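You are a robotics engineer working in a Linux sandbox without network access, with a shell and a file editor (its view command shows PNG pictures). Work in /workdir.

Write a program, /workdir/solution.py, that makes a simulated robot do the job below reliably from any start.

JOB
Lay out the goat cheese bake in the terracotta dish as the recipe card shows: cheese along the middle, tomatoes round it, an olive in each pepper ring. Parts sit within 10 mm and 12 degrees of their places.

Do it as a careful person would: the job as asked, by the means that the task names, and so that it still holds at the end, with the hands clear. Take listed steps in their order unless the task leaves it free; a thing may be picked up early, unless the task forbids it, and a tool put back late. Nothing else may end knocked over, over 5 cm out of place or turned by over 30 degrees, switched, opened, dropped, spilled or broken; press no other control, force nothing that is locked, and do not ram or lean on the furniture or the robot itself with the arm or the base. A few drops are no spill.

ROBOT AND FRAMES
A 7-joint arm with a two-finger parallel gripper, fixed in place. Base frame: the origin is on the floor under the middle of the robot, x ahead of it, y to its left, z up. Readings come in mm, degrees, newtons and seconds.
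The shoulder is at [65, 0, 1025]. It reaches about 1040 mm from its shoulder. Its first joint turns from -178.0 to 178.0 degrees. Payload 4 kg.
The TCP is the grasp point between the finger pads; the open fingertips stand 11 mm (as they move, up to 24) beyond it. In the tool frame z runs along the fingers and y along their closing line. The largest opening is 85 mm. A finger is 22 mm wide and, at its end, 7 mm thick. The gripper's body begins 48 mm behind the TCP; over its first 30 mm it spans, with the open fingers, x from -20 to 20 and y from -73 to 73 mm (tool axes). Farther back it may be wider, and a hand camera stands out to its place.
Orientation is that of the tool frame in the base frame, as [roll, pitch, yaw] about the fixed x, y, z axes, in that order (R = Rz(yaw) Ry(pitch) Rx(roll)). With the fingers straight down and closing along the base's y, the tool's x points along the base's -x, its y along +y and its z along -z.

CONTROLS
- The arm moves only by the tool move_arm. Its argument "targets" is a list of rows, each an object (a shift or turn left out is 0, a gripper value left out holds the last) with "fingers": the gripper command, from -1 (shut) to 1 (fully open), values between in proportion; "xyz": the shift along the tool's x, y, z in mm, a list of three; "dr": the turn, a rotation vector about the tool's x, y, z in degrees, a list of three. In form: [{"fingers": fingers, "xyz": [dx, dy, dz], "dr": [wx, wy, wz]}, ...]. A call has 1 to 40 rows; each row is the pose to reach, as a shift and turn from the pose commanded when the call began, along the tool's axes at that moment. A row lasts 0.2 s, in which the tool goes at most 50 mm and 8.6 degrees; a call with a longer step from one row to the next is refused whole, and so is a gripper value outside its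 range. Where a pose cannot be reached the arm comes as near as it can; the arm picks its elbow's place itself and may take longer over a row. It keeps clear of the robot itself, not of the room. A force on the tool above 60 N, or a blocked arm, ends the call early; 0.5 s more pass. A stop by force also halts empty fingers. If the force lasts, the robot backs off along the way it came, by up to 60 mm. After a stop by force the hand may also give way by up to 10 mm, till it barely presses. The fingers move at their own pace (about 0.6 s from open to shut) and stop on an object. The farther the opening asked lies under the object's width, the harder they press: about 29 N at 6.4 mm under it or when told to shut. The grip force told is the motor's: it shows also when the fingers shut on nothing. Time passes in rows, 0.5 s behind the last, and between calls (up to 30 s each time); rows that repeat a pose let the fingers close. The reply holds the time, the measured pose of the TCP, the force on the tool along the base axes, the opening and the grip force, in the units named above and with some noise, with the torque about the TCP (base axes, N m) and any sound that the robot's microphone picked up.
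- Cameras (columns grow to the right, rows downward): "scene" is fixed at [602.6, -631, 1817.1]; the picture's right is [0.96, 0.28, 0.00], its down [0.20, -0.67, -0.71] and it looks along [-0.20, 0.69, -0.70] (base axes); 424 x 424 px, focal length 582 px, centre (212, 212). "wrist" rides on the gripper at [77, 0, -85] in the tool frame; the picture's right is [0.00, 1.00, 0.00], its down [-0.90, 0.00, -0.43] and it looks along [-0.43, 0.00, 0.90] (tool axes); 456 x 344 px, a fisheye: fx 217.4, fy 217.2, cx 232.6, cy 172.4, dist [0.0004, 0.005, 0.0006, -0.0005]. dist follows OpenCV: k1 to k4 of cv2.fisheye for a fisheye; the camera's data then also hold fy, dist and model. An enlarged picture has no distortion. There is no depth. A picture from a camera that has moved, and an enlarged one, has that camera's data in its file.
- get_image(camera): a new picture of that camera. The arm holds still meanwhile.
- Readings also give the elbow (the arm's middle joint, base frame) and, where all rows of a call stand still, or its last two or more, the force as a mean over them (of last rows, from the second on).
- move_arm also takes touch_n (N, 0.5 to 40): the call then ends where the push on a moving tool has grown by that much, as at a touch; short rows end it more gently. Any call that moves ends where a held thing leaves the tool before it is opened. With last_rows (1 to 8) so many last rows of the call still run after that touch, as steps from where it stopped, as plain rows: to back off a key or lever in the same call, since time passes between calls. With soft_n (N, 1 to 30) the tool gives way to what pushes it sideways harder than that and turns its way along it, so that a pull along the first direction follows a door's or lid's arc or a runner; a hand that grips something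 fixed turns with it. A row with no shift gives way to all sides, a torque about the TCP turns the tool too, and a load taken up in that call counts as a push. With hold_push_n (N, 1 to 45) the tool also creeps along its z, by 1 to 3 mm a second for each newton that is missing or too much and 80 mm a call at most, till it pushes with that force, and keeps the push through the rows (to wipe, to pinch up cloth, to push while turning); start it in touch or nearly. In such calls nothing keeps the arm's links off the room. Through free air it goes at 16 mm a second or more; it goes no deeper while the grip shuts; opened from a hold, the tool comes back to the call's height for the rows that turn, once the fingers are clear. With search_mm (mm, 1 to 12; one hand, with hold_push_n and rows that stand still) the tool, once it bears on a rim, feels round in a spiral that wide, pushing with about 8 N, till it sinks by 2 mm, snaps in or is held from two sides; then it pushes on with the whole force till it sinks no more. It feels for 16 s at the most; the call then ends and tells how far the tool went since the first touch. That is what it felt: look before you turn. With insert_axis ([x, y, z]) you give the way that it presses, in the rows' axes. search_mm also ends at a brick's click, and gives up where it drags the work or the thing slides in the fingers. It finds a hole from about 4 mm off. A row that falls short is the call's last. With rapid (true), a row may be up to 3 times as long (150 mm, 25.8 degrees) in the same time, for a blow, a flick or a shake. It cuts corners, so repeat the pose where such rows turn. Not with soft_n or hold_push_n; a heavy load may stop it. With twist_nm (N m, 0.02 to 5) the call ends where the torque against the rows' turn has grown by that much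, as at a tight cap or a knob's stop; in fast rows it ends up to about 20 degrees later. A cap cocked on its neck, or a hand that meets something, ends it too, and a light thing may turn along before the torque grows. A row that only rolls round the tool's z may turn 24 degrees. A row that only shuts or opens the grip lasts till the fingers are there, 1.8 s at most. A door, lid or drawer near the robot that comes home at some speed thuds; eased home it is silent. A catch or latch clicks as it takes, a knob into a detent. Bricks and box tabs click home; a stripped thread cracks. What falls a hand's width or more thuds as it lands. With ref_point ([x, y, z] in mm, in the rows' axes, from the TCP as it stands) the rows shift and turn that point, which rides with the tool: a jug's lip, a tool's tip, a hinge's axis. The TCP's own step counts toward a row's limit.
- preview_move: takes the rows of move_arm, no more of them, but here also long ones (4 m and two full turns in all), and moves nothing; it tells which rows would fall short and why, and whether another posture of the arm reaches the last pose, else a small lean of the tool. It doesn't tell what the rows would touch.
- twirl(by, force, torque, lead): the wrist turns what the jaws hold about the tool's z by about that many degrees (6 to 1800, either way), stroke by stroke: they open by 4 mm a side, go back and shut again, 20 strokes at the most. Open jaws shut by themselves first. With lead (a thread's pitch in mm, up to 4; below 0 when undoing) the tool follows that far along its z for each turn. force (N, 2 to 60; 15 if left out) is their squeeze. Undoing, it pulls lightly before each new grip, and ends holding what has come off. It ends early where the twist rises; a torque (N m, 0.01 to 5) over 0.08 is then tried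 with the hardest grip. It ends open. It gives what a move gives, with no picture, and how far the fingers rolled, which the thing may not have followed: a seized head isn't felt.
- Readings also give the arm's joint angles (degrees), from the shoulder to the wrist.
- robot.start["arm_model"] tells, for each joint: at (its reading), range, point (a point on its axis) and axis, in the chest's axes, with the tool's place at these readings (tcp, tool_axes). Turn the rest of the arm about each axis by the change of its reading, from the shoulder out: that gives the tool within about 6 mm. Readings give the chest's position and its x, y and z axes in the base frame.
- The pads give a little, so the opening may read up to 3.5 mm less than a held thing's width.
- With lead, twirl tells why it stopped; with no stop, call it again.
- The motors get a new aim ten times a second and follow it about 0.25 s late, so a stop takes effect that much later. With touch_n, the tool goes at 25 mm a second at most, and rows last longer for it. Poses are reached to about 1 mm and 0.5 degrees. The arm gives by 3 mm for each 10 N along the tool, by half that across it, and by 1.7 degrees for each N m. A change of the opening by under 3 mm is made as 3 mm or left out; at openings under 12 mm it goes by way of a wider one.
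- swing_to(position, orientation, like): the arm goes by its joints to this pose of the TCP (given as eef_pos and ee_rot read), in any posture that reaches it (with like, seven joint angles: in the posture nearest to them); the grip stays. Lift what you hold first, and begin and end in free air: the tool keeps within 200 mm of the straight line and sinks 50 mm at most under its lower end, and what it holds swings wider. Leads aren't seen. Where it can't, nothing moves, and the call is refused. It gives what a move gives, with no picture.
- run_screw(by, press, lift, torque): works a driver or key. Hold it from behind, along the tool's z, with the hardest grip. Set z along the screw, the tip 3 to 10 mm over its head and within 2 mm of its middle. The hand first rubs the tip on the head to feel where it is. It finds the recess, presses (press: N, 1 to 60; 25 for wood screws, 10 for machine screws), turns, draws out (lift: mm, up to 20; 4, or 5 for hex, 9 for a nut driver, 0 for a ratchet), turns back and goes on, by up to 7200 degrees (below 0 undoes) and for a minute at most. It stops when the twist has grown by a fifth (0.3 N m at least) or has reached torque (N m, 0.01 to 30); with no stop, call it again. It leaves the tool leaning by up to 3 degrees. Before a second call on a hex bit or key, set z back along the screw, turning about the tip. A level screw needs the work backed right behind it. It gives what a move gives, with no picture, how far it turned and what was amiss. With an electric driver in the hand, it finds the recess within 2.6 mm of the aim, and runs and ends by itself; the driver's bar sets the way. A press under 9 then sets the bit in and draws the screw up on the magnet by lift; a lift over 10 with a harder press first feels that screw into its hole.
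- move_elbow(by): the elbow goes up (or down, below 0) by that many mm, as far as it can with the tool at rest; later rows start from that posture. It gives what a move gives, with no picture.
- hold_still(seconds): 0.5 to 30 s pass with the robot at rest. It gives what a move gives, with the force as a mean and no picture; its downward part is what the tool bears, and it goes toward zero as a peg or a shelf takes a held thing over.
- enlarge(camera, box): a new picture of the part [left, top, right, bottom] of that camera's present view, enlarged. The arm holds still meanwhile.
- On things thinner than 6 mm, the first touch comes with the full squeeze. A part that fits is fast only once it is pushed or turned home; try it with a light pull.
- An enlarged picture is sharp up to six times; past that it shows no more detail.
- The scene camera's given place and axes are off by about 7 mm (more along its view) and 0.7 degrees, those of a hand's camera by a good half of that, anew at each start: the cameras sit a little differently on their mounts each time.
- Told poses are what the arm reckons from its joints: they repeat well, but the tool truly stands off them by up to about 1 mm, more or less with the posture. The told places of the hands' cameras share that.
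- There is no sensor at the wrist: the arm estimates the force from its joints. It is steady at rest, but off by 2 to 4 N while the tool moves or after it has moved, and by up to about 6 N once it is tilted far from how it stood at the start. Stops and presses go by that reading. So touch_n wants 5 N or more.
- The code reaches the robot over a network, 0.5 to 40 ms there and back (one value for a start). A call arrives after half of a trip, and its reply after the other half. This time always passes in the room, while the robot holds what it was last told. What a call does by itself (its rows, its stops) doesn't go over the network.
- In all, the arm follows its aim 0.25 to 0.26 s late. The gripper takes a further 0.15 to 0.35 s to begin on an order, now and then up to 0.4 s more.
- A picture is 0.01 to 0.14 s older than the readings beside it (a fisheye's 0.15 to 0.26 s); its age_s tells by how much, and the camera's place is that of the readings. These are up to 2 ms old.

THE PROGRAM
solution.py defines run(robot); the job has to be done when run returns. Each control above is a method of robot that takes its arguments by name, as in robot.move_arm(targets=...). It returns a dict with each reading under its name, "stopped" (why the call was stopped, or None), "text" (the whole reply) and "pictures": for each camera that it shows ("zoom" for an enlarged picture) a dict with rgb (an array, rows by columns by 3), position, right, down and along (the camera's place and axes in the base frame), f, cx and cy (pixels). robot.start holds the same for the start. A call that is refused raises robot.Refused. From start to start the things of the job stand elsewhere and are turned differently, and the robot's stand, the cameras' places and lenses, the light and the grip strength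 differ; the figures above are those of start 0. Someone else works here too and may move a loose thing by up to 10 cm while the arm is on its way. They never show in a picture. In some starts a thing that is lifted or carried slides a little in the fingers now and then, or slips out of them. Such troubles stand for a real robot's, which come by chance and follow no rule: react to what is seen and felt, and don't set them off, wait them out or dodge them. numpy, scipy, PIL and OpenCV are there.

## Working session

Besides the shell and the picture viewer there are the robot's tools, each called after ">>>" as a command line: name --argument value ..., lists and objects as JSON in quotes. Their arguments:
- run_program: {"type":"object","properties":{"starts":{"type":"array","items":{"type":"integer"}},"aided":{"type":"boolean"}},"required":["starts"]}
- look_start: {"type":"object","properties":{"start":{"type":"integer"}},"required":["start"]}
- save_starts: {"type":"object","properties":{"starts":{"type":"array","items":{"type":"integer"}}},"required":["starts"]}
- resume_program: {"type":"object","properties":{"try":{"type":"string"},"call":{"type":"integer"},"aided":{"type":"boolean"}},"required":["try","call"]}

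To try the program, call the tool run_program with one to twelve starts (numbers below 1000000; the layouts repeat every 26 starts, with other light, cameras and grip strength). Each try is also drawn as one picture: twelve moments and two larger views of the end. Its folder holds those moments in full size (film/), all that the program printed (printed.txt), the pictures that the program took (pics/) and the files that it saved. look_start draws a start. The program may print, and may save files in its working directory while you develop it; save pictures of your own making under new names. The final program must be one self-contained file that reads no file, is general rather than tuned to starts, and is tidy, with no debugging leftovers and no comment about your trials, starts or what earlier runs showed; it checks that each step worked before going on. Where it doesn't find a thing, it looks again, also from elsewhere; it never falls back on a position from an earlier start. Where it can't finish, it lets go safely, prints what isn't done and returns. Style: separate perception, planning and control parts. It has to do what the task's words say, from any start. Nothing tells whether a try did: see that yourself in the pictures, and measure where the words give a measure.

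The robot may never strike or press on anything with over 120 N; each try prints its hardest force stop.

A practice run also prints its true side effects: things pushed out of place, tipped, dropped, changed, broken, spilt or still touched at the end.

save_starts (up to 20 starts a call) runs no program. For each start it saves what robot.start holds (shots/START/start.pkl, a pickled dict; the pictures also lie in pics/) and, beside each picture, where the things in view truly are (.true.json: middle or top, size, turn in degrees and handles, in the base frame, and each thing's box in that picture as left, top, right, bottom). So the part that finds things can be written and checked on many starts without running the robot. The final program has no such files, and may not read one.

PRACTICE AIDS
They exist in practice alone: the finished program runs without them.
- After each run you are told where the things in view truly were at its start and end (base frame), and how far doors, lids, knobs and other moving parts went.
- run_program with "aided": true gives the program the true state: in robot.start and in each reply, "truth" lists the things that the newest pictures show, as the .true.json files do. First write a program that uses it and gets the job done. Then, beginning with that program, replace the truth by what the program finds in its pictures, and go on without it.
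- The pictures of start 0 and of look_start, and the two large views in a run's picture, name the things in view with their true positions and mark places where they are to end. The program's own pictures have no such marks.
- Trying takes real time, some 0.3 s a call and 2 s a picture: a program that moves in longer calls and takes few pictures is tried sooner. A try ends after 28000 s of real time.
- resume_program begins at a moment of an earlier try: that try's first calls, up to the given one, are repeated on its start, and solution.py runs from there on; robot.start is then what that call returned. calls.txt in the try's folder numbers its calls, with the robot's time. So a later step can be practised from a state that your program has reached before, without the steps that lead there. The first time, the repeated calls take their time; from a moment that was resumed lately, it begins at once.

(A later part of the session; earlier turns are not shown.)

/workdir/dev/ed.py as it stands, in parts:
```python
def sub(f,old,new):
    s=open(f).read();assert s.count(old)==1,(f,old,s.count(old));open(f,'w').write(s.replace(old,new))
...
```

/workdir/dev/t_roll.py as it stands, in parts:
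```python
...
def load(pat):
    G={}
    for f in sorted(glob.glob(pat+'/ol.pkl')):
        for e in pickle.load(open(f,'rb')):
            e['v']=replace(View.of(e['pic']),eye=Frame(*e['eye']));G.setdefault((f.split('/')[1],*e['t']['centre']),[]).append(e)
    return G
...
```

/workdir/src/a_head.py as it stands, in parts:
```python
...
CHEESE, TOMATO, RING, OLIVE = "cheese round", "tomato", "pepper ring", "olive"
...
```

```bash
cd /workdir; cat src/d_planning.py src/e_control.py
```

```text
# ======================================================================================
# Planning
# ======================================================================================

@dataclass(frozen=True)
class Place:
    """Where the recipe wants a part, in the dish's frame, and the place that it lies on."""
    kind: str
    x: float
    y: float
    yaw: float = 0.0
    on: "Place" = None

    @property
    def frame(self):
        floor = CHEESE_TOP_Z if self.on else SAUCE_Z
        return Frame.level(self.x, self.y, floor - TABLE_Z + SIZE[self.kind][2] / 2, self.yaw)

    @property
    def stack(self):
        """This place and those under it."""
        return [self] + (self.on.stack if self.on else [])

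    def error(self, frame):
        """How far a part with this frame in the dish is off: in mm and in degrees."""
        twist = 0 if self.kind in ROUND else wrap(frame.yaw - self.yaw, 180)
        return np.linalg.norm(frame.origin - self.frame.origin), max(abs(twist), frame.tilt)

    def __str__(self):
        return f"{self.kind} at ({self.x:.0f}, {self.y:.0f}) in the dish"


def recipe():
    """The card's steps in their order: cheese, tomatoes on either side, rings, olives."""
    cheeses = [Place(CHEESE, x, 0) for x in (-60, 0, 60)]
    tomatoes = [Place(TOMATO, x, side * y, side * yaw) for side in (1, -1)
                for x, y, yaw in ((-74, 51, 16.5), (74, 51, -16.5), (0, 61, 0))]
    rings = [Place(RING, cheese.x, 0, on=cheese) for cheese in cheeses]
    olives = [Place(OLIVE, ring.x, 0, on=ring) for ring in rings]
    return cheeses + tomatoes + rings + olives


class Trouble(Exception):
    """A step did not work out."""


WRIST_BACK = 309.5
LEAST_STRETCH, MOST_STRETCH, MOST_TWIST = 280.0, 722.0, 138.0
WIDE_OPEN = 85.0
APPROACH = 55.0
CARRY_Z = RIM_Z + 20
VIEW_DISTANCE = {CHEESE: 240.0, TOMATO: 240.0, RING: 240.0, OLIVE: 175.0}
FINGERS_DOWN = np.diag([1.0, -1.0, -1.0])


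def pointing(yaw, lean):
    """Tool axes: fingers down at this yaw, then leaned by this rotation vector."""
    return turn(lean) @ turn(UP * yaw) @ FINGERS_DOWN


def yaw_and_lean(axes):
    lean = tilt_to(-axes[:, 2])
    return bearing(turn(-lean) @ axes[:, 0]), lean


def wrist(tool):
    """The wrist as seen from the shoulder."""
    return tool.outer([0, 0, -WRIST_BACK]) - SHOULDER


def twist(tool):
    """About how far the last joint is turned for this pose."""
    return wrap(yaw_and_lean(tool.axes)[0] - bearing(wrist(tool)))


def reach_margin(tool):
    stretch = np.linalg.norm(wrist(tool))
    return min(stretch - LEAST_STRETCH, MOST_STRETCH - stretch)


def backed(tool, distance):
    return tool.shifted(-distance * tool.axes[:, 2])


@cache
def hand_points(opening):
    """Points on the fingers, the gripper's body and the camera, in the tool frame."""
    fingers = [(x, side * (opening / 2 + share * finger_thickness(behind)), fingertip(opening) - behind)
               for behind, x, side, share in grid([0, 2.5, 5, 7, 9, 14, 20, 27, 35, 50],
                                                  [-11, -5.5, 0, 5.5, 11], [-1, 1], [0, 1])]
    return np.r_[fingers, grid([-20, 20], np.linspace(-73, 73, 7), [-48, -78]),
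                 grid([55, 110], [-30, 0, 30], [-65, -160]), 50 * SPOKES[::4] - 180 * UP]


@dataclass(frozen=True, eq=False)
class Surroundings:
    """What the hand has to keep clear of. `loose` parts are known only roughly; `shunned`
    are tool poses in which a grip has failed."""
    card: Frame
    dish: Frame = None
    board: Frame = None
    placed: tuple = ()
    loose: tuple = ()
    shunned: tuple = ()

    def card_room(self, tool):
        return card_distance(self.card, tool.outer(hand_points(WIDE_OPEN))).min()

    def room(self, points):
        """The least distance of these points from anything. Heights are known well, so
        room above a flat top counts fourfold."""
        def above(level):
            return 4 * (points[:, 2] - level)

        rim = rim_distance(self.dish, points)
        wall = np.interp(points[:, 2], [SAUCE_Z, RIM_Z], [-10, -5]) - rim
        gaps = [above(TABLE_Z), card_distance(self.card, points) - 12,
                np.maximum.reduce([rim, points[:, 2] - RIM_Z, np.minimum(wall, above(SAUCE_Z))])]
        if self.board:
            gaps.append(np.maximum(board_distance(self.board, points) - 1, above(BOARD_Z)))
        for part in self.placed + self.loose:
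            local, half = part.frame.inner(points), np.array(SIZE[part.kind]) / 2
            if part in self.loose:
                half = np.array([half[0], half[0], half[2] + 4])
            if part.kind in ROUND:
                gap = np.maximum(np.hypot(*local.T[:2]) - half[0], 4 * (local[:, 2] - half[2]))
            else:
                gap = np.linalg.norm(local, axis=1) * (1 - 1 / np.linalg.norm(local / half, 2.3, axis=1))
            gaps.append(np.maximum(gap, -2) if part in self.loose else gap)
        return np.min(gaps)

    def failures(self, tool):
        """How often a grip much like this one has failed."""
        return sum(np.linalg.norm(tool.origin - other.origin) < 4
                   and abs(tool.axes[:, 1] @ other.axes[:, 1]) > 0.95 for other in self.shunned)


@dataclass(frozen=True, eq=False)
class Grip:
    """A way to hold a part: the tool's frame in the part's frame, and the width held."""
    tool: Frame
    width: float
    cost: float


@dataclass(frozen=True, eq=False)
class Transfer:
    """A plan for one part: where and how wide the hand takes it and where it lets go."""
    part: Part = None
    grip: Grip = None
    pick: Frame = None
    put: Frame = None
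    opening: float = 0.0
    cost: float = np.inf

    @property
    def result(self):
        return Part(self.part.kind, self.put @ self.grip.tool.inverse())

    @property
    def is_nudge(self):
        move = self.pick.inverse() @ self.put
        return np.linalg.norm(move.origin) < 14 and np.linalg.norm(turn_vector(move.axes)) < 35


# The choices for a grip, each with its cost: the closing line's angle to the part's long
# axis, the fingertips' height above its underside, and its place across the pads.
HOLDS = {CHEESE: ({90: 0}, {5: 0, 9: 1, 13: 3}, {0: 0}),
         RING: ({90: 0}, {2: 0, 4: 1.5, 6: 4}, {0: 0}),
         TOMATO: ({90: 0, 270: 0}, {7: 0.5, 9: 0, 11: 2}, {0: 0}),
         OLIVE: ({90: 0}, {5.5: 0}, {0: 0, -5: 1.5, 5: 1.5})}
# Grips that free an olive from a tight spot, but may turn it.
SKEW_ANGLES = {angle: abs(angle - 90) / 15 for angle in range(0, 180, 15)}
RELEASE_GAP = 2.0
LEAST_ROOM = -4.0
DETOUR_COST = 6.0


@cache
def grips(kind, skew):
    """The ways to hold a part, the cheapest first."""
    length, breadth, height = SIZE[kind]
    angles, heights, sides = HOLDS[kind]
    angles = SKEW_ANGLES if skew and kind == OLIVE else angles
    rolls = [0] if kind in ROUND else [0, -10, 10, -20, 20]
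    found = []
    for angle, tips, aside, roll, pitch in product(angles, heights, sides, rolls, range(-32, 33, 8)):
        axes = turn(UP * (angle + 90)) @ FINGERS_DOWN @ turn([roll, 0, 0]) @ turn([0, pitch, 0])
        beyond_middle = (height / 2 - tips - 11 * abs(axes[2, 0])) / abs(axes[2, 2])
        if beyond_middle < (3.5 if kind == TOMATO else -2.5):
            continue
        width = np.linalg.norm(heading(angle) * [length, breadth, 0])
        if kind not in ROUND:
            width *= np.sqrt(1 - (min(0, beyond_middle) / (height / 2)) ** 2)
        cost = angles[angle] + heights[tips] + sides[aside]
        cost += abs(roll) / 2 + abs(pitch) / 8 + max(0, 2 - beyond_middle)
        found.append(Grip(Frame(axes @ [aside, 0, beyond_middle - fingertip(width)], axes), width, cost))
    return sorted(found, key=lambda grip: grip.cost)


def best_pose(kind, frame, grip, gap, around):
    """The cost and the best tool pose for this grip on a part in this frame, with the
    fingers opening by a gap."""
    hand = np.r_[hand_points(grip.width), hand_points(grip.width + gap)]
    best = np.inf, None
    for yaw in range(0, 360, SYMMETRY[kind]):
        tool = frame @ Frame.level(0, 0, 0, yaw) @ grip.tool
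        raised = tool.shifted(UP * (CARRY_Z - TABLE_Z))
        margin = min(reach_margin(pose) for pose in (tool, raised, backed(tool, APPROACH)))
        if margin < 0 or abs(twist(tool)) > MOST_TWIST:
            continue
        cost = (twist(tool) / 110) ** 2 + tool.tilt / 20 + max(0, 20 - margin) / 20
        cost += 8 * around.failures(tool)
        if cost < best[0]:
            room = around.room(tool.outer(hand))
            cost += max(0, 6 - room) ** 2 / 3 if room > LEAST_ROOM else np.inf
            best = min(best, (cost, tool), key=itemgetter(0))
    return best


def plan_transfer(part, goals, around, skew=False):
    """The best way to take a part to one of the goals: pairs of a frame and a cost.
    The plan's cost is infinite if there is no way."""
    plan = Transfer()
    for grip in grips(part.kind, skew):
        for gap, extra in ((16, 0), (8, 1.5)):
            if grip.cost + extra >= plan.cost:
                break
            pick_cost, pick = best_pose(part.kind, part.frame, grip, gap, around)
            for goal, goal_cost in goals:
                cost = grip.cost + extra + pick_cost + goal_cost
                if cost < plan.cost:
                    put_cost, put = best_pose(part.kind, goal, grip, RELEASE_GAP, around)
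                    if cost + put_cost < plan.cost:
                        plan = Transfer(part, grip, pick, put, grip.width + gap, cost + put_cost)
    return plan


def resting_frames(kind, spots):
    """The frames in which a part may be laid on these spots."""
    yaws = [0] if kind in ROUND else range(0, SYMMETRY[kind], 45)
    return [Frame.level(*spot + UP * SIZE[kind][2] / 2, yaw) for spot in spots for yaw in yaws]


def plan_parking(part, spots, around):
    """The best way to lay a part on one of these free spots."""
    stops = [(stop, 0) for stop in resting_frames(part.kind, spots)]
    return plan_transfer(part, stops, around, skew=True)


def plan_detour(part, spots, goals, around):
    """The best way to lay a part on one of these free spots, so turned that it can be
    taken anew from there to a goal. The plan's cost covers both legs."""
    stops = [(stop, DETOUR_COST + plan_transfer(Part(part.kind, stop), goals, around).cost)
             for stop in resting_frames(part.kind, spots)]
    return plan_transfer(part, sorted(stops, key=itemgetter(1)), around, skew=True)


def plan_view(seat, eye, target, around, turned=0, leaned=0, baseline=0):
    """Tool poses that put the camera, which sits at `seat` on the tool, at `eye` and a
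    baseline to the side of it, with the target in view. The tool is twisted and leaned
    outward about as asked; a place out of reach is drawn in."""
    outward = heading(bearing(eye - SHOULDER))
    inward = outward * np.sign(450 - spacing(eye, SHOULDER))
    options = grid(np.arange(0, 400, 20), np.arange(-120, 121, 20), np.arange(-18, 25, 6), [1, -1])
    costs = np.abs(options[:, :3] - [0, turned, leaned]) @ [1 / 2, 1 / 15, 1 / 4]
    for pull, yaw, lean, side in options[np.argsort(costs, kind="stable")]:
        axes = pointing(bearing(outward) + yaw, np.cross(outward, UP) * lean)
        first = Frame(eye + pull * inward - axes @ seat.origin, axes)
        poses = first, first.shifted(side * baseline * axes[:, 1])
        sights = [unit((tool @ seat).inner(target)) for tool in poses]
        if (all(reach_margin(tool) > 0 and abs(twist(tool)) < MOST_TWIST for tool in poses)
                and all(-0.5 < sight[1] < 0.1 and sight[2] > 0.8 for sight in sights)
                and all(tool.outer(hand_points(WIDE_OPEN))[:, 2].min() > CARRY_Z for tool in poses)
                and all(around.card_room(tool) > 30 for tool in poses)):
            return poses
    raise Trouble("no place to look from")


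def straight_path(start, goal, step):
    """Poses on the straight line from start to goal, a step apart at most."""
    move = start.inverse() @ goal
    rotation = turn_vector(move.axes)
    count = int(max(np.linalg.norm(move.origin) / step, np.linalg.norm(rotation) / 6)) + 1
    return [start @ Frame(share * move.origin, turn(share * rotation))
            for share in np.arange(1, count + 1) / count]


def plan_path(start, start_twist, goal, around, step):
    """Poses from start to goal, a step apart at most. The way bends where a straight one
    would leave the arm's reach or come near the card."""
    (yaw, lean), (goal_yaw, goal_lean) = yaw_and_lean(start.axes), yaw_and_lean(goal.axes)
    swing = (bearing(wrist(goal)) + twist(goal)) - (bearing(wrist(start)) + start_twist)
    swing += wrap(goal_yaw - yaw - swing)
    distance = np.linalg.norm(goal.origin - start.origin)
    count = int(1.3 * max(distance / step, (abs(swing) + np.linalg.norm(goal_lean - lean)) / 7.5)) + 1
    shares = np.arange(1, count + 1) / count
    shares -= 0.2 * np.sin(2 * np.pi * shares) / (2 * np.pi)

    def path(bend):
        for share in shares:
            point = start.origin + share * (goal.origin - start.origin)
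            pull = np.clip(450 - spacing(point, SHOULDER), -distance / 4, distance / 4)
            point = point + heading(bearing(point - SHOULDER)) * pull * bend * np.sin(np.pi * share)
            yield Frame(point, pointing(yaw + share * swing, lean + share * (goal_lean - lean)))

    def shortfall(poses):
        return max(max(0, -5 - reach_margin(pose), 25 - around.card_room(pose)) for pose in poses)

    return min((list(path(bend)) for bend in (0, 0.25, 0.5, 0.75, 1)), key=shortfall)


# ======================================================================================
# Control
# ======================================================================================

class Arm:
    """Moves the arm and the fingers, and checks that they did as asked."""
    HOLDING_FORCE = 1.0
    SQUEEZE = {CHEESE: 3.0, RING: 4.6, TOMATO: 5.4, OLIVE: 4.2}  # closing past the width, mm

    def __init__(self, robot):
        self.robot, self.reading = robot, robot.start
        self.aimed_opening = WIDE_OPEN

    @property
    def pose(self):
        return Frame(np.array(self.reading["eef_pos"], float),
                     Rotation.from_euler("xyz", self.reading["ee_rot"], degrees=True).as_matrix())

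    @property
    def opening(self):
        return self.reading["opening"]

    @property
    def holding(self):
        return self.reading["gripper_force"] > self.HOLDING_FORCE

    @property
    def jolted(self):
        """Whether the last move ended early only because the held part gave a little."""
        return self.holding and "left the tool" in (self.reading["stopped"] or "")

    def follow(self, poses, **guard):
        """Pass through the poses. Returns why the arm stopped early, or None."""
        aimed = self.pose
        poses = list(poses)
        while poses:
            batch, poses = poses[:20], poses[20:]
            steps = [aimed.inverse() @ pose for pose in batch + batch[-1:] * (0 if poses else 2)]
            self.reading = self.robot.move_arm(targets=[
                {"xyz": step.origin.tolist(), "dr": turn_vector(step.axes).tolist(),
                 "fingers": self.aimed_opening / 42.5 - 1} for step in steps], **guard)
            if self.reading["stopped"]:
                return self.reading["stopped"]
            aimed = batch[-1]
        return None

    def slide(self, goal, step=30.0, **guard):
        """Go straight to a pose near by. Returns why the arm stopped early, or None."""
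        for _ in range(4):
            stop = self.follow(straight_path(self.pose, goal, step), **guard)
            if not self.jolted:
                break
        return stop

    def rise(self, height):
        if self.pose.origin[2] < height - 2:
            self.slide(self.pose.shifted(UP * (height - self.pose.origin[2])))

    def head_for(self, goal, around, step):
        last_joint = self.reading["joint angles"][6]
        now = last_joint + wrap(twist(self.pose) - last_joint)
        stop = self.follow(plan_path(self.pose, now, goal, around, step))
        if stop and not self.jolted:
            raise Trouble(f"stopped on the way: {stop}")

    def travel(self, goal, around, step=40.0):
        """Go to a pose through free air, never lower than the lower end."""
        for _ in range(5):
            self.head_for(goal, around, step)
            self.turn_shoulder_back(around)
            self.raise_elbow()
            miss = self.pose.inverse() @ goal
            if np.linalg.norm(miss.origin) < 5 and np.linalg.norm(turn_vector(miss.axes)) < 2:
                return
        raise Trouble("the arm did not get there")

    def turn_shoulder_back(self, around):
        """When the elbow passes over the shoulder, the first joint may spin half round and
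        would then soon meet its end. Swing it back, high above everything."""
        side = bearing(wrist(self.pose))
        elbow_ahead = (np.array(self.reading["elbow"]) - SHOULDER) @ heading(side)
        if elbow_ahead < 80 or self.reading["joint angles"][1] > 0:
            return
        self.rise(CARRY_Z + 100)
        self.head_for(Frame(SHOULDER + 430 * heading(side) + 75 * UP, pointing(side, 0 * UP)), around, 30)
        if self.pose.origin[2] > SHOULDER[2] + 50:
            with suppress(self.robot.Refused):
                self.reading = self.robot.swing_to(
                    position=self.reading["eef_pos"], orientation=self.reading["ee_rot"],
                    like=[float(side), 20, 0, 90, 0, 75, 0])

    def raise_elbow(self):
        """Bring the elbow back up if it has swung aside, where the arm is less exact."""
        line = unit(wrist(self.pose))
        elbow = np.array(self.reading["elbow"]) - SHOULDER
        elbow -= line * (elbow @ line)
        highest = np.linalg.norm(elbow) * np.hypot(*line[:2])
        if elbow[2] < 0.94 * highest:
            self.reading = self.robot.move_elbow(by=float(highest - elbow[2]))

    def feel_to(self, goal, step):
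        """Go straight to a pose, stopping at a touch. Returns how far short it ended."""
        self.slide(goal, step, touch_n=7)
        return np.linalg.norm(goal.origin - self.pose.origin)

    def open_to(self, opening):
        """Set the fingers and wait till they have come to rest."""
        self.aimed_opening = float(np.clip(opening, 0, WIDE_OPEN))
        self.follow([self.pose])
        self.reading = self.robot.hold_still(seconds=0.5)

    def grip(self, kind, width):
        """Close in one stroke on a part of about this width, firmly but not so as to bruise
        it. Returns whether the fingers stopped on it."""
        self.open_to(width - self.SQUEEZE[kind])
        return self.holding and self.opening < width + 3

    def release(self):
        """Open just enough to free what is held, and draw the fingers back from it."""
        for _ in range(3):
            self.open_to(self.opening + RELEASE_GAP + 3.5)
            if not self.holding:
                break
        self.slide(backed(self.pose, 40), 15)


class Camera:
    """Takes pictures with the wrist camera."""

    def __init__(self, arm):
        self.arm = arm
        self.plain = View.of(arm.robot.start["pictures"]["wrist"])
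        self.seat = arm.pose.inverse() @ self.plain.eye
        self.mount = Frame.level(0, 0, 0, 0)

    def view(self, reply, name):
        return View.of(reply["pictures"][name], self.arm.pose, self.arm.opening).remounted(self.mount)

    def look(self):
        return self.view(self.arm.robot.get_image(camera="wrist"), "wrist")

    def zoom(self, target, radius):
        """An enlarged picture of what lies within a radius of the target."""
        now = replace(self.plain, eye=self.arm.pose @ self.seat)
        size = np.array(now.tones.shape[1::-1])
        angle = np.arctan(radius / np.linalg.norm(target - now.eye.origin))
        half = min(size.min() // 2 - 1, int(now.picture["f"] * angle))
        middle = np.clip(now.project(target), half, size - half).astype(int)
        box = np.r_[middle - half, middle + half].tolist()
        return self.view(self.arm.robot.enlarge(camera="wrist", box=box), "zoom")
```

```bash
cd /workdir; cat src/f_job.py
```

```text
# ======================================================================================
# The job
# ======================================================================================

class Cook:
    """Finds the things, then fills the recipe's places one by one, checking each."""
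    FAINT_FIT, SURE_FIT = 0.35, 0.45
    GOOD, FAIR, TOLERABLE = (6.5, 7.5), (8.0, 9.0), (10.0, 12.0)  # mm and degrees off a place
    TRIES = 20
    AWKWARD = 16.0

    def __init__(self, robot):
        self.robot, self.arm = robot, Arm(robot)
        self.camera = Camera(self.arm)
        self.card = self.dish = self.board = self.wood = None
        self.loose = {kind: [] for kind in SIZE}  # parts still to take, as roughly seen
        self.placed = {}  # for each filled place, its part in the dish's frame
        self.vacated = []  # parts as they lay flat before they were taken
        self.shunned = []  # tool poses in which a grip failed
        self.setbacks = []  # points where loose parts gave trouble
        self.surveys = 0
        self.places = recipe()
        self.tries = dict.fromkeys(self.places, 0)

    def lying_at(self, place):
        return replace(self.placed[place], frame=self.dish @ self.placed[place].frame)

    def note(self, place, part):
        self.placed[place] = replace(part, frame=self.dish.inverse() @ part.frame)

    def around(self, loose=(), without=()):
        """The surroundings, leaving out the parts at some places."""
        placed = tuple(self.lying_at(place) for place in self.placed if place not in without)
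        return Surroundings(self.card, self.dish, self.board, placed, tuple(loose), tuple(self.shunned))

    def pile(self, place):
        """The filled ones of this place and those on it, in the order to empty them in."""
        pile = [other for other in self.places if other in self.placed and place in other.stack]
        return sorted(pile, key=lambda other: other.kind == CHEESE)

    def in_dish(self, point):
        return rim_distance(self.dish, point) < 0

    def go(self, pose, opening=WIDE_OPEN):
        """Take the empty hand to a pose."""
        self.arm.rise(min(pose.origin[2], CARRY_Z + 50))
        self.arm.aimed_opening = opening
        self.arm.travel(pose, self.around())

    def go_to_view(self, eye, target, **how):
        """Take the camera to a viewpoint. Returns the pose for a second view beside it."""
        first, second = plan_view(self.camera.seat, eye, target, self.around(), **how)
        self.go(first)
        return second

    def overview(self, spot):
        spot = spot * [1, 1, 0] + TABLE_Z * UP
        self.go_to_view(spot + 450 * UP, spot, leaned=20)
        return self.camera.look()

    def find(self, views, kind, centre, reach):
        """Parts of a kind that are not yet in their places."""
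        taken = [part.centre for part in self.around().placed if part.kind == kind]
        return [part for part in find_parts(views, kind, centre, reach, self.card, self.wood)
                if all(spacing(part.centre, other) > 0.6 * SIZE[kind][1] + 8 for other in taken)]

    def remember(self, part, score):
        """Put a part on the list of loose ones; the highest score is taken first."""
        self.forget(part)
        self.loose[part.kind].append(replace(part, score=score))

    def forget(self, part):
        self.loose[part.kind] = [other for other in self.loose[part.kind]
                                 if spacing(other.centre, part.centre) > SIZE[part.kind][1] * 0.8]

    # ---- getting the bearings ----

    def prepare(self):
        picture = self.robot.start["pictures"]["scene"]
        for _ in range(3):
            self.card = self.card or find_card(View.of(picture))
            picture = picture if self.card else self.robot.get_image(camera="scene")["pictures"]["scene"]
        if self.card is None:
            raise Trouble("the recipe card was not found")
        self.arm.rise(1075)
        self.search_dish()
        self.calibrate()
        self.survey()

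    def search_dish(self):
        for back, across in ((-250, 0), (-280, 150), (-280, -150), (-380, 0), (-250, 350), (-250, -350)):
            spot = self.card.outer([back, across, 0])
            view = self.overview(spot)
            self.wood = wood_tone(view, self.card) if self.wood is None else self.wood
            dish = find_dish(view, spot, self.card, self.wood)
            if dish:
                return self.set_dish(dish)
        raise Trouble("the dish was not found")

    def set_dish(self, dish):
        """Of the dish's two ends, +x stays the same one: at first the right or far one."""
        wanted = self.dish.yaw if self.dish else self.card.yaw - 55
        self.dish = Frame.level(*dish.origin, wanted + wrap(dish.yaw - wanted, 180))

    def calibrate(self):
        """Look at the dish's rim from all round, to learn how the camera truly sits."""
        for _ in range(3):
            middle, views = self.dish.origin + (RIM_Z - TABLE_Z) * UP, []
            for turned, height, ahead, aside in ((-100, 300, 40, 70), (-40, 380, 60, -80), (0, 240, 10, 0),
                                                 (40, 380, 60, 80), (100, 300, 40, -70)):
                offset = turn(UP * (bearing(middle - SHOULDER) + turned)) @ [ahead, aside, height]
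                self.go_to_view(middle + offset, middle, turned=turned)
                views.append(self.camera.zoom(middle, 200))
            mount, dish, support = measure_mount(views, self.dish)
            if support > self.SURE_FIT:
                self.camera.mount = self.camera.mount @ mount
                return self.set_dish(dish)
            self.search_dish()
        raise Trouble("the dish's rim could not be measured")

    def survey(self):
        """Look over the table for the board and the parts, each time from other places."""
        middle = self.card.inner(self.dish.origin)[1]
        back, shift = ((-250, 0), (-380, 100), (-130, -100))[self.surveys % 3]
        self.surveys += 1
        views = [self.overview(self.card.outer([back, middle + across + shift, 0]))
                 for across in (330, 0, -220, -440)]
        board = find_board(views, self.dish.origin, self.card, self.wood)
        self.board = measure_board(views, board) if board else self.board
        self.loose = {kind: self.find(views, kind, self.dish.origin, 760) for kind in SIZE}

    # ---- looking closely ----

    def levels(self, part):
        """The heights of the surfaces that a part may rest on where it is."""
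        if self.in_dish(part.centre):
            return [SAUCE_Z, CHEESE_TOP_Z]
        floor = TRAY_Z if part.kind == TOMATO else TABLE_Z
        if self.board is None:
            return [floor, BOARD_Z]
        edge = board_distance(self.board, part.centre)
        if edge < -6:
            return [BOARD_Z]
        return [floor, BOARD_Z] if edge < SIZE[part.kind][0] / 2 + 8 else [floor]

    def measure(self, views, guess, place=None):
        """Fit a part. One that is near its place lies level there."""
        if place:
            home = Part(place.kind, self.dish @ place.frame)
            level = replace(guess, frame=Frame.level(*guess.centre[:2], home.centre[2], 0))
            part = measure_part(views, level, [home.foot], [0])
            if part.score > self.SURE_FIT and spacing(part.centre, home.centre) < 10:
                return part
        low, high = (SAUCE_Z, RIM_Z) if self.in_dish(guess.centre) else (TABLE_Z, BOARD_Z + 6)
        rises = np.arange(low - 3, high + 4, 3) + SIZE[guess.kind][2] / 2 - guess.centre[2]
        return measure_part(views, guess, self.levels(guess), rises)

    def spot(self, view, guess):
        """Find a loose part again in a new view; it may have been moved."""
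        near = self.find([view], guess.kind, guess.centre, 150)
        if not near:
            raise Trouble(f"no {guess.kind} lies where one was seen")
        return likeliest(near, guess.centre)

    def inspect(self, guess, attempt, place=None):
        """Measure the part at a place or the loose one near a guess, at each attempt from
        other sides. Returns it and its loose neighbours."""
        distance, radius = VIEW_DISTANCE[guess.kind], SIZE[guess.kind][0] / 2 + 25
        for _ in range(3):
            aside = self.go_to_view(guess.centre + distance * UP, guess.centre,
                                    turned=(0, 70, -70)[attempt % 3], baseline=0.42 * distance)
            wide = self.camera.look()
            before, guess = guess, guess if place else self.spot(wide, guess)
            if spacing(guess.centre, before.centre) < 15:
                break
        views = [self.camera.zoom(guess.centre, radius)]
        self.go(aside)
        views.append(self.camera.zoom(guess.centre, radius))
        part = self.measure(views, guess, place)
        if part.score < self.SURE_FIT:
            raise Trouble(f"the {guess.kind} could not be made out")
        neighbours = [other for kind in SIZE for other in self.find([wide], kind, part.centre, 130)
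                      if other.score > SURE_LIKENESS[kind] and apart(part, other)]
        return part, neighbours

    def setbacks_with(self, part):
        return sum(spacing(point, part.centre) < 25 for point in self.setbacks)

    def credible(self, part):
        return part.score > SURE_LIKENESS[part.kind] and self.setbacks_with(part) < 4

    def is_stray(self, part):
        return self.credible(part) and self.in_dish(part.centre)

    def locate(self, kind):
        """Measure a loose part of this kind: a stray in the dish if there is one, else the
        likeliest, sparing those that gave trouble."""
        if not any(map(self.credible, self.loose[kind])):
            self.survey()
        if not self.loose[kind]:
            raise Trouble(f"no {kind} was found")
        guess = max(self.loose[kind], key=lambda part: (
            self.is_stray(part), self.credible(part), part.score - self.setbacks_with(part) / 2))
        self.forget(guess)
        try:
            # From the side, something tall may look like a part: see it from high above first.
            doubtful = guess.score < SURE_LIKENESS[kind] + 0.08
            seen = self.spot(self.overview(guess.centre), guess) if doubtful else guess
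            part, neighbours = self.inspect(seen, self.setbacks_with(guess))
        except Trouble:
            self.setbacks.append(guess.centre)
            raise
        self.forget(part)
        return part, neighbours

    def verify(self, place):
        """Measure the part at a place from near by. If it is not there, it counts as loose."""
        known = self.lying_at(place)
        for attempt in range(2):
            with suppress(Trouble):
                part, neighbours = self.inspect(known, attempt, place)
                self.note(place, part)
                return part, neighbours
        del self.placed[place]
        self.remember(known, 2)
        raise Trouble(f"the {place} is not there")

    def view_dish(self):
        """Measure the dish again, wherever it now stands. Returns two views of its inside."""
        for _ in range(3):
            middle = self.dish.origin + 30 * UP
            aside = self.go_to_view(middle + 270 * UP, middle, leaned=6, baseline=100)
            dish, support = measure_dish([self.camera.zoom(middle, 200)], self.dish)
            shift = spacing(dish.origin, self.dish.origin)
            if support > self.SURE_FIT and shift < 10:
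                if shift > 1.5 or abs(wrap(dish.yaw - self.dish.yaw)) > 1:
                    self.set_dish(dish)
                first = self.camera.zoom(middle, 120)
                self.go(aside)
                return [first, self.camera.zoom(middle, 120)]
            self.search_dish()
        raise Trouble("the dish could not be made out")

    def follow_up(self, views, place):
        """The part at a place as these views of the whole dish show it. The score 0 means
        that they do not show it well, which calls for a closer look."""
        known = self.lying_at(place)
        part = recheck_part(views, known)
        seen = part.score > self.FAINT_FIT
        unmoved = seen and spacing(part.centre, known.centre) < 2.5
        if place.kind == OLIVE:  # too small to be measured from here
            return known if unmoved else replace(known, score=0)
        if place.kind == CHEESE and len(self.pile(place)) > 1:
            return rested(part, [SAUCE_Z]) if seen else known  # its ring hides most of it
        if unmoved and 0 < 0.8 * known.score < part.score:
            return rested(part, self.levels(part))
        part = self.measure(views, known, place)
        return part if part.score > self.FAINT_FIT else replace(known, score=0)

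    def check_dish(self):
        """Check every part that was put in the dish, and look for strays."""
        views = self.view_dish()
        for place in self.placed:
            self.note(place, self.follow_up(views, place))
        for kind in SIZE:
            for part in self.find(views, kind, self.dish.origin, 180):
                if part.score > SURE_LIKENESS[kind] and self.in_dish(part.centre):
                    self.remember(part, 1.5)

    # ---- moving a part ----

    def goals(self, place):
        """The frames in which a part fills this place, each with a cost."""
        frame = self.dish @ place.frame
        if place.kind == OLIVE:  # the fingers do not fit into the ring, so it is let go just above
            frame = frame.shifted((self.lying_at(place.on).centre - frame.origin) * [1, 1, 0])
            return [(frame.shifted(UP * drop), drop / 2) for drop in (0, 3, 5.7, 8, 11)]
        if place.kind == TOMATO:  # a little farther out, a finger has room beside the cheese
            outward = frame.axes[:, 1] * np.sign(place.y)
            return [(frame.shifted(outward * shift) @ Frame.level(0, 0, 0, yaw), shift / 3 + yaw / 6)
                    for yaw in (0, 180) for shift in (0, 1.5, 3)]
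        return [(frame, 0)]

    def free_spots(self, part):
        """A few points near a part where another of its sort lay flat before."""
        loose = [other for parts in self.loose.values() for other in parts]
        spots = [other.underside for other in self.vacated if (other.kind == TOMATO) == (part.kind == TOMATO)]
        spots = [spot for spot in spots if rim_distance(self.dish, spot) > 40
                 and all(spacing(spot, other.centre) > 60 for other in loose)
                 and (self.board is None or abs(board_distance(self.board, spot)) > 25)]
        if part.kind == TOMATO and not self.in_dish(part.centre):
            spots.append(part.underside)
        return sorted(spots, key=lambda spot: spacing(spot, part.centre))[:4]

    def pick(self, plan):
        arm, part = self.arm, plan.part
        hover = backed(plan.pick, APPROACH)
        self.go(hover.shifted(UP * max(0, CARRY_Z + 25 - hover.origin[2])), plan.opening)
        arm.slide(hover)
        again = recheck_part([self.camera.zoom(part.centre, SIZE[part.kind][0] / 2 + 22)], part)
        if again.score < 0.3 or spacing(again.centre, part.centre) > 3.5:
            raise Trouble(f"the {part.kind} has moved")
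        if arm.feel_to(plan.pick, 5) > 2.5 or not arm.grip(part.kind, plan.grip.width):
            self.shunned.append(plan.pick)
            raise Trouble(f"the fingers did not get hold of the {part.kind}")

    def carry(self, plan, goal):
        """Lift the held part and bring it above a pose."""
        arm = self.arm

        def above(pose):
            foot = Part(plan.part.kind, pose @ plan.grip.tool.inverse()).foot
            return pose.shifted(UP * max(8, CARRY_Z - foot))

        start = arm.pose
        if arm.slide(start.shifted(UP * 8), 4) or arm.slide(above(start), 20) or not arm.holding:
            raise Trouble(f"the {plan.part.kind} slipped out")
        arm.travel(above(goal), self.around(), step=30)
        if not arm.holding:
            raise Trouble(f"the {plan.part.kind} slipped out")

    def set_down(self, plan, goal):
        if self.arm.feel_to(goal.shifted(UP * 0.3), 4) > 14 and self.arm.holding:
            raise Trouble(f"something is in the way of the {plan.part.kind}")
        self.arm.release()

    def transfer(self, plan):
        self.pick(plan)
        if plan.is_nudge:
            self.arm.slide(self.arm.pose.shifted(UP * 1.5))
            self.arm.feel_to(plan.put.shifted(UP * 1.5), 2)
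        else:
            self.carry(plan, plan.put)
            if self.in_dish(plan.put.origin) and not dish_stands(self.camera.look(), self.dish):
                raise Trouble("the dish has moved")
        self.set_down(plan, plan.put)

    def recover(self, plan):
        """After a setback: lay a part that is still held back where it was and free the
        hand. Returns the part as it should now lie, roughly."""
        arm, part = self.arm, plan.part
        if arm.holding and spacing(arm.pose.origin, plan.pick.origin) > 5:
            with suppress(Trouble):
                self.carry(plan, plan.pick)
        if arm.holding:
            arm.feel_to(arm.pose.shifted(UP * (plan.pick.origin[2] - arm.pose.origin[2])), 4)
        under_hand = arm.pose.outer(plan.grip.tool.inverse().origin)
        arm.release()
        if spacing(under_hand, part.centre) < 40:
            return part
        return replace(part, frame=Frame.level(*under_hand[:2], part.centre[2], 0))

    def lose(self, part, place):
        """Note where a part was left that did not get where it should."""
        home = place and (self.dish @ place.frame).origin
        if place and spacing(part.centre, home) < 22:
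            self.note(place, Part(part.kind, Frame.level(*part.centre[:2], home[2], part.frame.yaw)))
        else:
            self.remember(part, 1.5)
            self.setbacks.append(part.centre)

    def carry_out(self, plan, place):
        """Move a part to or from a place, or a stray out of the dish if the place is None."""
        self.placed.pop(place, None)
        try:
            self.transfer(plan)
        except Trouble:
            self.lose(self.recover(plan), place)
            raise
        if not self.in_dish(plan.result.centre):
            return self.remember(plan.result, 2)
        self.note(place, plan.result)
        if plan.part.frame.tilt < LEVEL and not self.in_dish(plan.part.centre):
            self.vacated.append(plan.part)

    def park(self, part, neighbours, place=None):
        """Lay a part from the dish back on the table."""
        plan = plan_parking(part, self.free_spots(part), self.around(neighbours, [place]))
        if plan.cost == np.inf:
            self.lose(part, place)
            raise Trouble(f"no room to take the {part.kind} out")
        self.carry_out(plan, place)

    def clear(self, place):
        """Empty a place and those on it, to be filled again in their order."""
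        for other in self.pile(place):
            self.park(*self.verify(other), other)

    def obstacle(self, part, neighbours, own):
        """The place that is easiest to clear so that the fingers can get at a part, or None."""
        distances = {place: np.linalg.norm(self.lying_at(place).centre - part.centre)
                     for place in self.placed if place != own}
        near = [place for place, distance in distances.items() if distance < 70]
        for place in sorted(near, key=lambda place: distances[place] + 30 * len(self.pile(place))):
            around = self.around(neighbours, [own, *self.pile(place)])
            if plan_parking(part, self.free_spots(part), around).cost < np.inf:
                return place
        return None

    def bring(self, part, neighbours, place):
        """Take a part to its place; where that is awkward, to a better spot for a new grip."""
        goals, around = self.goals(place), self.around(neighbours, [place])
        plan = plan_transfer(part, goals, around)
        if plan.cost > self.AWKWARD:
            detour = plan_detour(part, self.free_spots(part), goals, around)
            plan = detour if detour.cost < plan.cost else plan
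        if plan.cost < np.inf:
            return self.carry_out(plan, place)
        if place not in self.placed:
            self.lose(part, place)
        obstacle = self.obstacle(part, neighbours, place)
        if obstacle is None:
            raise Trouble(f"no room or reach to move the {part.kind}")
        self.clear(obstacle)

    def fill(self, place):
        """Take the next step towards having a part lie well in this place."""
        if place in self.placed:
            part, neighbours = self.verify(place)
            if self.settled(place):
                return
        strays = [kind for kind in SIZE if kind != place.kind and any(map(self.is_stray, self.loose[kind]))]
        if any(other != place for other in self.pile(place)):
            self.clear(place)
        elif place in self.placed:
            self.bring(part, neighbours, place)
        elif strays:
            self.park(*self.locate(strays[0]))
        else:
            self.bring(*self.locate(place.kind), place)
        self.check_dish()

    # ---- the whole job ----

    def within(self, place, limits):
        part = self.placed.get(place)
        return bool(part and part.score > 0 and np.all(np.less(place.error(part.frame), limits)))

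    def settled(self, place):
        """A part is set right readily while it is the newest, later only if need be."""
        later = self.places[self.places.index(place) + 1:]
        newest = not any(other in self.placed for other in later)
        return self.within(place, self.GOOD if newest and self.tries[place] < 4 else self.FAIR)

    def next_place(self):
        for place in self.places:
            ready = place.on is None or place.on in self.placed
            if ready and not self.settled(place) and self.tries[place] < self.TRIES:
                return place
        return None

    def work(self):
        self.prepare()
        while place := self.next_place():
            self.tries[place] += 1
            try:
                self.fill(place)
            except Trouble as trouble:
                print(f"Trying again: {trouble}.")
                if place not in self.placed and self.tries[place] % 2 == 0:
                    self.survey()
                self.check_dish()

    def withdraw(self):
        """Leave the hand empty and well above the table."""
        if self.arm.holding:
            self.arm.feel_to(self.arm.pose.shifted(UP * (BOARD_Z - self.arm.pose.origin[2])), 4)
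            self.arm.release()
        self.arm.rise(CARRY_Z + 100)

    def undone(self):
        return [place for place in self.places if not self.within(place, self.TOLERABLE)]


def run(robot):
    cook = Cook(robot)
    try:
        cook.work()
    except (Trouble, robot.Refused) as trouble:
        print(f"Stopped: {trouble}.")
    cook.withdraw()
    undone = cook.undone()
    print("Not done: " + "; ".join(map(str, undone)) if undone else "The bake is laid out.")
```

```bash
cd /workdir; cat dev/build.py dev/shim.py dev/fault1.py dev/ed.py dev/pic.py dev/S.py dev/tr.py
```

```text
import glob,sys
def source(): return ''.join(open(f).read() for f in sorted(glob.glob('/workdir/src/*.py'))).rstrip('\n')+'\n'
if __name__=='__main__':
    s=source()
    for f in sys.argv[1:]: s+='\n\n'+open(f).read()
    open('/workdir/solution.py','w').write(s)
# ---- development logging (not part of the final program) ----
import pickle as _pickle, time as _time, traceback as _tb
_LOG=[];_TXT=open('trace.txt','w');_STATE={}
_KIND={'goat cheese round':CHEESE,'plum tomato':TOMATO,'pepper ring':RING,'black olive':OLIVE}
def _say(*a): print('%6.1f'%_STATE.get('clock',0),*a,file=_TXT,flush=True)
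def _vs(part):
    T=[t for t in _STATE.get('truth') or [] if _KIND.get(t['name'])==part.kind]
    s='%s %s yaw %.0f tilt %.0f sc %.2f'%(part.kind[:6],part.centre.round(1),part.frame.yaw,part.frame.tilt,part.score)
    if T:
        t=min(T,key=lambda t:np.linalg.norm(part.centre-t['centre']))
        s+=' | err %s dyaw %.0f truetilt %.0f'%((part.centre-t['centre']).round(1),0 if part.kind in ROUND else wrap(part.frame.yaw-t['yaw'],360 if part.kind==TOMATO else 180),t['tilt'])
    return s
def _held(r):
    if r['gripper_force']<1 or not r.get('truth'): return ''
    tool=Frame(np.array(r['eef_pos'],float),Rotation.from_euler('xyz',r['ee_rot'],degrees=True).as_matrix())
    t=min(r['truth'],key=lambda t:np.linalg.norm(tool.inner(t['centre'])-[0,0,15]))
    return 'HELD %s yaw %.0f tilt %.0f'%(tool.inner(t['centre']).round(1),wrap(t['yaw']-tool.yaw),t['tilt'])
class _Robot:
    def __init__(s,r): s._r=r;s.start=r.start;s.Refused=r.Refused;s.n=0
    def __getattr__(s,name):
        f=getattr(s._r,name)
        def call(**kw):
            s.n+=1;r=f(**kw);_STATE['clock']=r.get('clock',_STATE.get('clock',0))
            if r.get('truth'): _STATE['truth']=r['truth']
            if name in('get_image','enlarge'):
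                who=[fr.name for fr in _tb.extract_stack() if fr.name in vars(Cook)]
                _LOG.append(dict(n=s.n,tag=who[-1],who=who,cam=list(r['pictures'].values())[-1] if name=='get_image' else r['pictures']['zoom'],truth=r.get('truth'),p=_STATE['cook'].arm.reading['eef_pos'],rot=_STATE['cook'].arm.reading['ee_rot'],op=_STATE['cook'].arm.reading['opening'],box=kw.get('box'),mount=_STATE['cook'].camera.mount.origin.tolist()+turn_vector(_STATE['cook'].camera.mount.axes).tolist()))
                _say('  #%d pic'%s.n,len(_LOG)-1,who[-1])
            else:
                snd=[l for l in r['text'].split('\n') if 'sound' in l.lower() or 'thud' in l.lower()]
                _say('  #%d'%s.n,name,len(kw.get('targets',[])),'T' if 'touch_n' in kw else '',r['eef_pos'],'F',r['contact_force'],'op %.1f/%.1f'%(r['opening'],_STATE['cook'].arm.aimed_opening),'g',r['gripper_force'],'j7',','.join('%d'%r['joint angles'][k] for k in (0,1,2,6)),(r['stopped'] or '')[:60],*snd,_held(r))
            return r
        return call
def _wrap(name,show):
    f=globals()[name]
    def g(*a,**k):
        r=f(*a,**k);_say(name,show(r,*a));return r
    globals()[name]=g
def _idx(views): return [next((i for i in range(len(_LOG)-1,-1,-1) if _LOG[i]['cam'] is v.picture),None) for v in views]
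_FITS=[]
def _fit(name):
    def show(r,views,guess,*_):
        _FITS.append((name,_idx(views),guess.kind,guess.frame.origin,guess.frame.axes,r.frame.origin,r.frame.axes,r.score));return _vs(r)
    _wrap(name,show)
_fit('measure_part');_fit('recheck_part')
def _dish(d):
    T=[t for t in _STATE.get('truth') or [] if 'dish' in t['name']]
    return '%s %.1f'%(d.origin[:2].round(1),d.yaw)+(' | err %s %.1f'%((d.origin-T[0]['centre'])[:2].round(1),wrap(d.yaw-T[0]['yaw'],180)) if T else '')
_wrap('measure_dish',lambda r,*a:_dish(r[0])+' sup %.2f'%r[1])
_wrap('measure_mount',lambda r,*a:'%s %s '%(r[0].origin.round(1),turn_vector(r[0].axes).round(2))+_dish(r[1])+' sup %.2f'%r[2])
_wrap('find_parts',lambda r,v,k,*a:k+' '+' '.join('(%d,%d)%.2f'%(*p.centre[:2],p.score) for p in r))
_PLANS=[]
def _fr(f): return None if f is None else (f.origin,f.axes)
def _plan(r,part,goals,ar):
    pp=lambda p:(p.kind,_fr(p.frame),p.score)
    _PLANS.append(dict(t=_STATE['clock'],part=pp(part),goals=[(_fr(g),c) for g,c in goals],card=_fr(ar.card),dish=_fr(ar.dish),board=_fr(ar.board),placed=[pp(p) for p in ar.placed],loose=[pp(p) for p in ar.loose],shunned=[_fr(p) for p in ar.shunned]))
    if r.cost==np.inf: return 'NONE'
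    return 'w %.1f open %.1f cost %.1f/%.1f pick tilt %.0f tw %.0f put tilt %.0f tw %.0f room %.1f %.1f nb %d%s'%(r.grip.width,r.opening,r.grip.cost,r.cost,r.pick.tilt,twist(r.pick),r.put.tilt,twist(r.put),ar.room(r.pick.outer(hand_points(r.opening))),ar.room(r.put.outer(hand_points(r.grip.width+RELEASE_GAP))),len(ar.loose),' NUDGE'*int(r.is_nudge))
_pt=plan_transfer;_pd=plan_detour
def plan_transfer(*a,**k):
    r=_pt(*a,**k)
    if not _STATE.get('detour'): _say('plan_transfer',_plan(r,*a))
    return r
def plan_detour(part,spots,goals,ar):
    _STATE['detour']=1;r=_pd(part,spots,goals,ar);_STATE['detour']=0;_say('plan_detour',len(spots),_plan(r,part,goals,ar));return r
_init=Cook.__init__
def _i(s,r): _STATE['cook']=s;_init(s,r)
Cook.__init__=_i
_fill=Cook.fill;_SNAP={}
def _snap(c):
    pp=lambda p:(p.kind,_fr(p.frame),p.score)
    return dict(card=_fr(c.card),dish=_fr(c.dish),board=_fr(c.board),wood=c.wood,loose={k:[pp(p) for p in v] for k,v in c.loose.items()},placed={c.places.index(k):pp(p) for k,p in c.placed.items()},vacated=[pp(p) for p in c.vacated],mount=_fr(c.camera.mount),tries=list(c.tries.values()))
def _restore(c,d):
    fr=lambda f:f and Frame(*f);pp=lambda p:Part(p[0],fr(p[1]),p[2])
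    c.card,c.dish,c.board,c.wood=fr(d['card']),fr(d['dish']),fr(d['board']),d['wood'];c.camera.mount=fr(d['mount'])
    c.loose={k:[pp(p) for p in v] for k,v in d['loose'].items()};c.placed={c.places[k]:pp(p) for k,p in d['placed'].items()};c.vacated=[pp(p) for p in d['vacated']]
def _resume(folder,call):
    def prepare(c): _restore(c,_pickle.load(open('/workdir/runs/%s/snap.pkl'%folder,'rb'))[call])
    Cook.prepare=prepare;_STATE['resume']=1
def _f(s,place):
    _say('==== FILL',place,'after call',s.robot.n);_SNAP[s.robot.n]=_snap(s)
    try: _fill(s,place)
    except Trouble as t: _say('TROUBLE',t);raise
    _say('RESULT',place,np.round(place.error(s.placed[place].frame),1) if place in s.placed else None)
Cook.fill=_f
_run=run
def run(robot):
    np.set_printoptions(suppress=True);t0=_time.process_time()
    rb=_Robot(robot)
    if _STATE.get('resume'): rb.start=robot.get_image(camera='wrist')|robot.hold_still(seconds=.5)|{'pictures':robot.get_image(camera='wrist')['pictures']}
    try: _run(rb)
    finally:
        if _STATE.get('truth'):
            T=_STATE['truth']+robot.get_image(camera='scene')['truth'];T=list({(t['name'],*t['centre']):t for t in T}.values());d=[t for t in T if 'dish' in t['name']][-1];c=_STATE['cook']
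            D=Frame.level(*d['centre'][:2],TABLE_Z,c.dish.yaw+wrap(d['yaw']-c.dish.yaw,180));out=[];worst=[0,0]
            for pl in recipe():
                g=D@pl.frame;t=min((t for t in T if _KIND.get(t['name'])==pl.kind),key=lambda t:spacing(t['centre'],g.origin));e=np.linalg.norm(g.origin-t['centre']);a=t['tilt'] if pl.kind in ROUND else abs(wrap(t['yaw']-g.yaw,180))
                worst=[max(worst[0],e),max(worst[1],a)];out.append('%s%.0f/%.0f%s'%(pl.kind[0],e,a,'r%d'%t['tilt'] if t['tilt']>6 else ''))
            _say('END worst %.1f %.1f :'%tuple(worst),*out)
        _say('cpu',_time.process_time()-t0);c=_STATE['cook']
        _pickle.dump(_SNAP,open('snap.pkl','wb'));_pickle.dump(_LOG,open('log.pkl','wb'));_pickle.dump(dict(fits=_FITS,plans=_PLANS,card=c.card and (c.card.origin,c.card.axes),wood=c.wood),open('fits.pkl','wb'))
# the first two olives go in turned; the third is dropped into a gap
_goals=Cook.goals;_N=[0]
_GAPS={0:(-30,17),1:(28,-24),2:(108,5),3:(-33,-48),4:(-102,18),5:(38,40)}
def _g(s,place):
    G=_goals(s,place)
    if place.kind!=OLIVE or s.tries[place]>1: return G
    if place.x==-60: return [(g@Frame.level(0,0,0,25),c) for g,c in G]
    if place.x==60:
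        k=int(abs(s.card.yaw)*10)%6;_say('GAP',_GAPS[k]);return [(s.dish@Frame.level(*_GAPS[k],z,20),z/10) for z in (40,46,52)]
    return G
Cook.goals=_g
_note=Cook.note
def _n(s,place,part):
    if place.kind==OLIVE and place.x==60 and s.tries[place]==1 and part.score==0 and not _N[0]: _N[0]=1;part=Part(OLIVE,s.dish@place.frame)
    _note(s,place,part)
Cook.note=_n
def sub(f,old,new):
    s=open(f).read();assert s.count(old)==1,(f,old,s.count(old));open(f,'w').write(s.replace(old,new))
def between(f,a,b,new):
    s=open(f).read();i=s.index(a);j=s.index(b,i);open(f,'w').write(s[:i]+new+s[j:])
H,R,F,P,C,J=['/workdir/src/%s.py'%n for n in ('a_head','b_perception','c_fitting','d_planning','e_control','f_job')];S='/workdir/dev/shim.py'
import sys,pickle,numpy as np,cv2
sys.path.insert(0,'/workdir/dev')
from PIL import Image
d=sys.argv[1];L=pickle.load(open(f'/workdir/runs/{d}/log.pkl','rb'))
cols=int(sys.argv[2]);S=int(sys.argv[3]);idx=[]
for a in sys.argv[4:]:
    idx+= [int(a)] if a.isdigit() else [i for i,e in enumerate(L) if e['tag']==a]
rows=(len(idx)+cols-1)//cols
W=np.zeros((rows*S,cols*S,3),np.uint8)
for k,i in enumerate(idx):
    im=L[i]['cam']['rgb'];s=S/max(im.shape[:2]);im=cv2.resize(im,None,fx=s,fy=s,interpolation=cv2.INTER_AREA if s<1 else cv2.INTER_CUBIC)[:S,:S].copy()
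    cv2.putText(im,f"{i} {L[i]['tag']}",(3,14),0,.45,(255,255,0),1)
    W[k//cols*S:k//cols*S+im.shape[0],k%cols*S:k%cols*S+im.shape[1]]=im
Image.fromarray(W).save('/workdir/view/a.png')
import sys;sys.path.insert(0,'/workdir/dev')
import build,types,pickle,time
open('/workdir/dev/sol.py','w').write(build.source())
from sol import *
import sol
from data import logs
from show import tile
KIND={'goat cheese round':CHEESE,'plum tomato':TOMATO,'pepper ring':RING,'black olive':OLIVE}
def view(e):
    return View.of(e['cam'],Frame(np.array(e['p'],float),Rotation.from_euler('xyz',e['rot'],degrees=True).as_matrix()),e['op'])
def cardof(L):
    c=L[0]['card'];return Frame.level(c[0],c[1],743,np.degrees(c[2]))
def mount(x): return Frame(np.array(x[:3]),turn(x[3:6]))
np.set_printoptions(linewidth=200,suppress=True)
import sys,re
d,a,b=sys.argv[1],float(sys.argv[2]),float(sys.argv[3])
for l in open(f'/workdir/runs/{d}/trace.txt'):
    t=float(l.split()[0])
    if a<=t<=b and not re.search(r'find_parts|recheck_part| pic ' if len(sys.argv)<5 else sys.argv[4],l):
        l=re.sub(r'F \[[^,]*, [^,]*, ([^\]]*)\]',r'Fz\1',l);l=re.sub(r' j7 \S+','',l);l=re.sub(r' +',' ',l).replace('move_arm','mv').replace('hold_still 0','hs').replace(', ',' ')
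        print(l.rstrip()[:170])
```

```bash
cd /workdir/dev; python3 - <<'E'
from ed import *
sub(C,"TOMATO: 5.4, OLIVE: 4.2}","TOMATO: 6.6, OLIVE: 4.2}")
E
cd ..; python3 dev/build.py; for s in 17 19 21 22 23 12; do python3 - <<E
import pickle
L=pickle.load(open('/workdir/runs/034_start$s/log.pkl','rb'))
ix=[i for i,e in enumerate(L) if e['tag']=='view_dish']
print($s,len(L),ix[-3:])
E
done; cat dev/show.py dev/data.py | head -60
```

```text
17 840 [837, 838, 839]
19 355 [352, 353, 354]
21 342 [339, 340, 341]
22 355 [352, 353, 354]
23 342 [339, 340, 341]
12 213 [207, 208, 209]
import sys,pickle,numpy as np
from PIL import Image,ImageDraw
def tile(ims,cols,sc=1,out='view/a.png',labels=None):
    ims=[Image.fromarray(np.ascontiguousarray(i).astype(np.uint8)).convert('RGB') for i in ims]
    ims=[i.resize((int(i.width*sc),int(i.height*sc)),Image.LANCZOS) for i in ims]
    w=max(i.width for i in ims);h=max(i.height for i in ims)
    M=Image.new('RGB',(w*cols,h*((len(ims)+cols-1)//cols)))
    for k,i in enumerate(ims):
        if labels: ImageDraw.Draw(i).text((2,2),str(labels[k]),fill='cyan')
        M.paste(i,(k%cols*w,k//cols*h))
    M.save(out)
if __name__=='__main__':
    tags=sys.argv[1].split(',');L=[e for f in sys.argv[4:] for e in pickle.load(open(f+'/log.pkl','rb')) if e['tag'] in tags]
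    tile([e['cam']['rgb'] for e in L],int(sys.argv[2]),float(sys.argv[3]))
import pickle,glob,numpy as np
def logs(pats=('runs/008_*','runs/009_*')):
    return {f.split('/')[1].split('start')[1]:pickle.load(open(f,'rb')) for p in pats for f in sorted(glob.glob(p+'/log.pkl'))}
```

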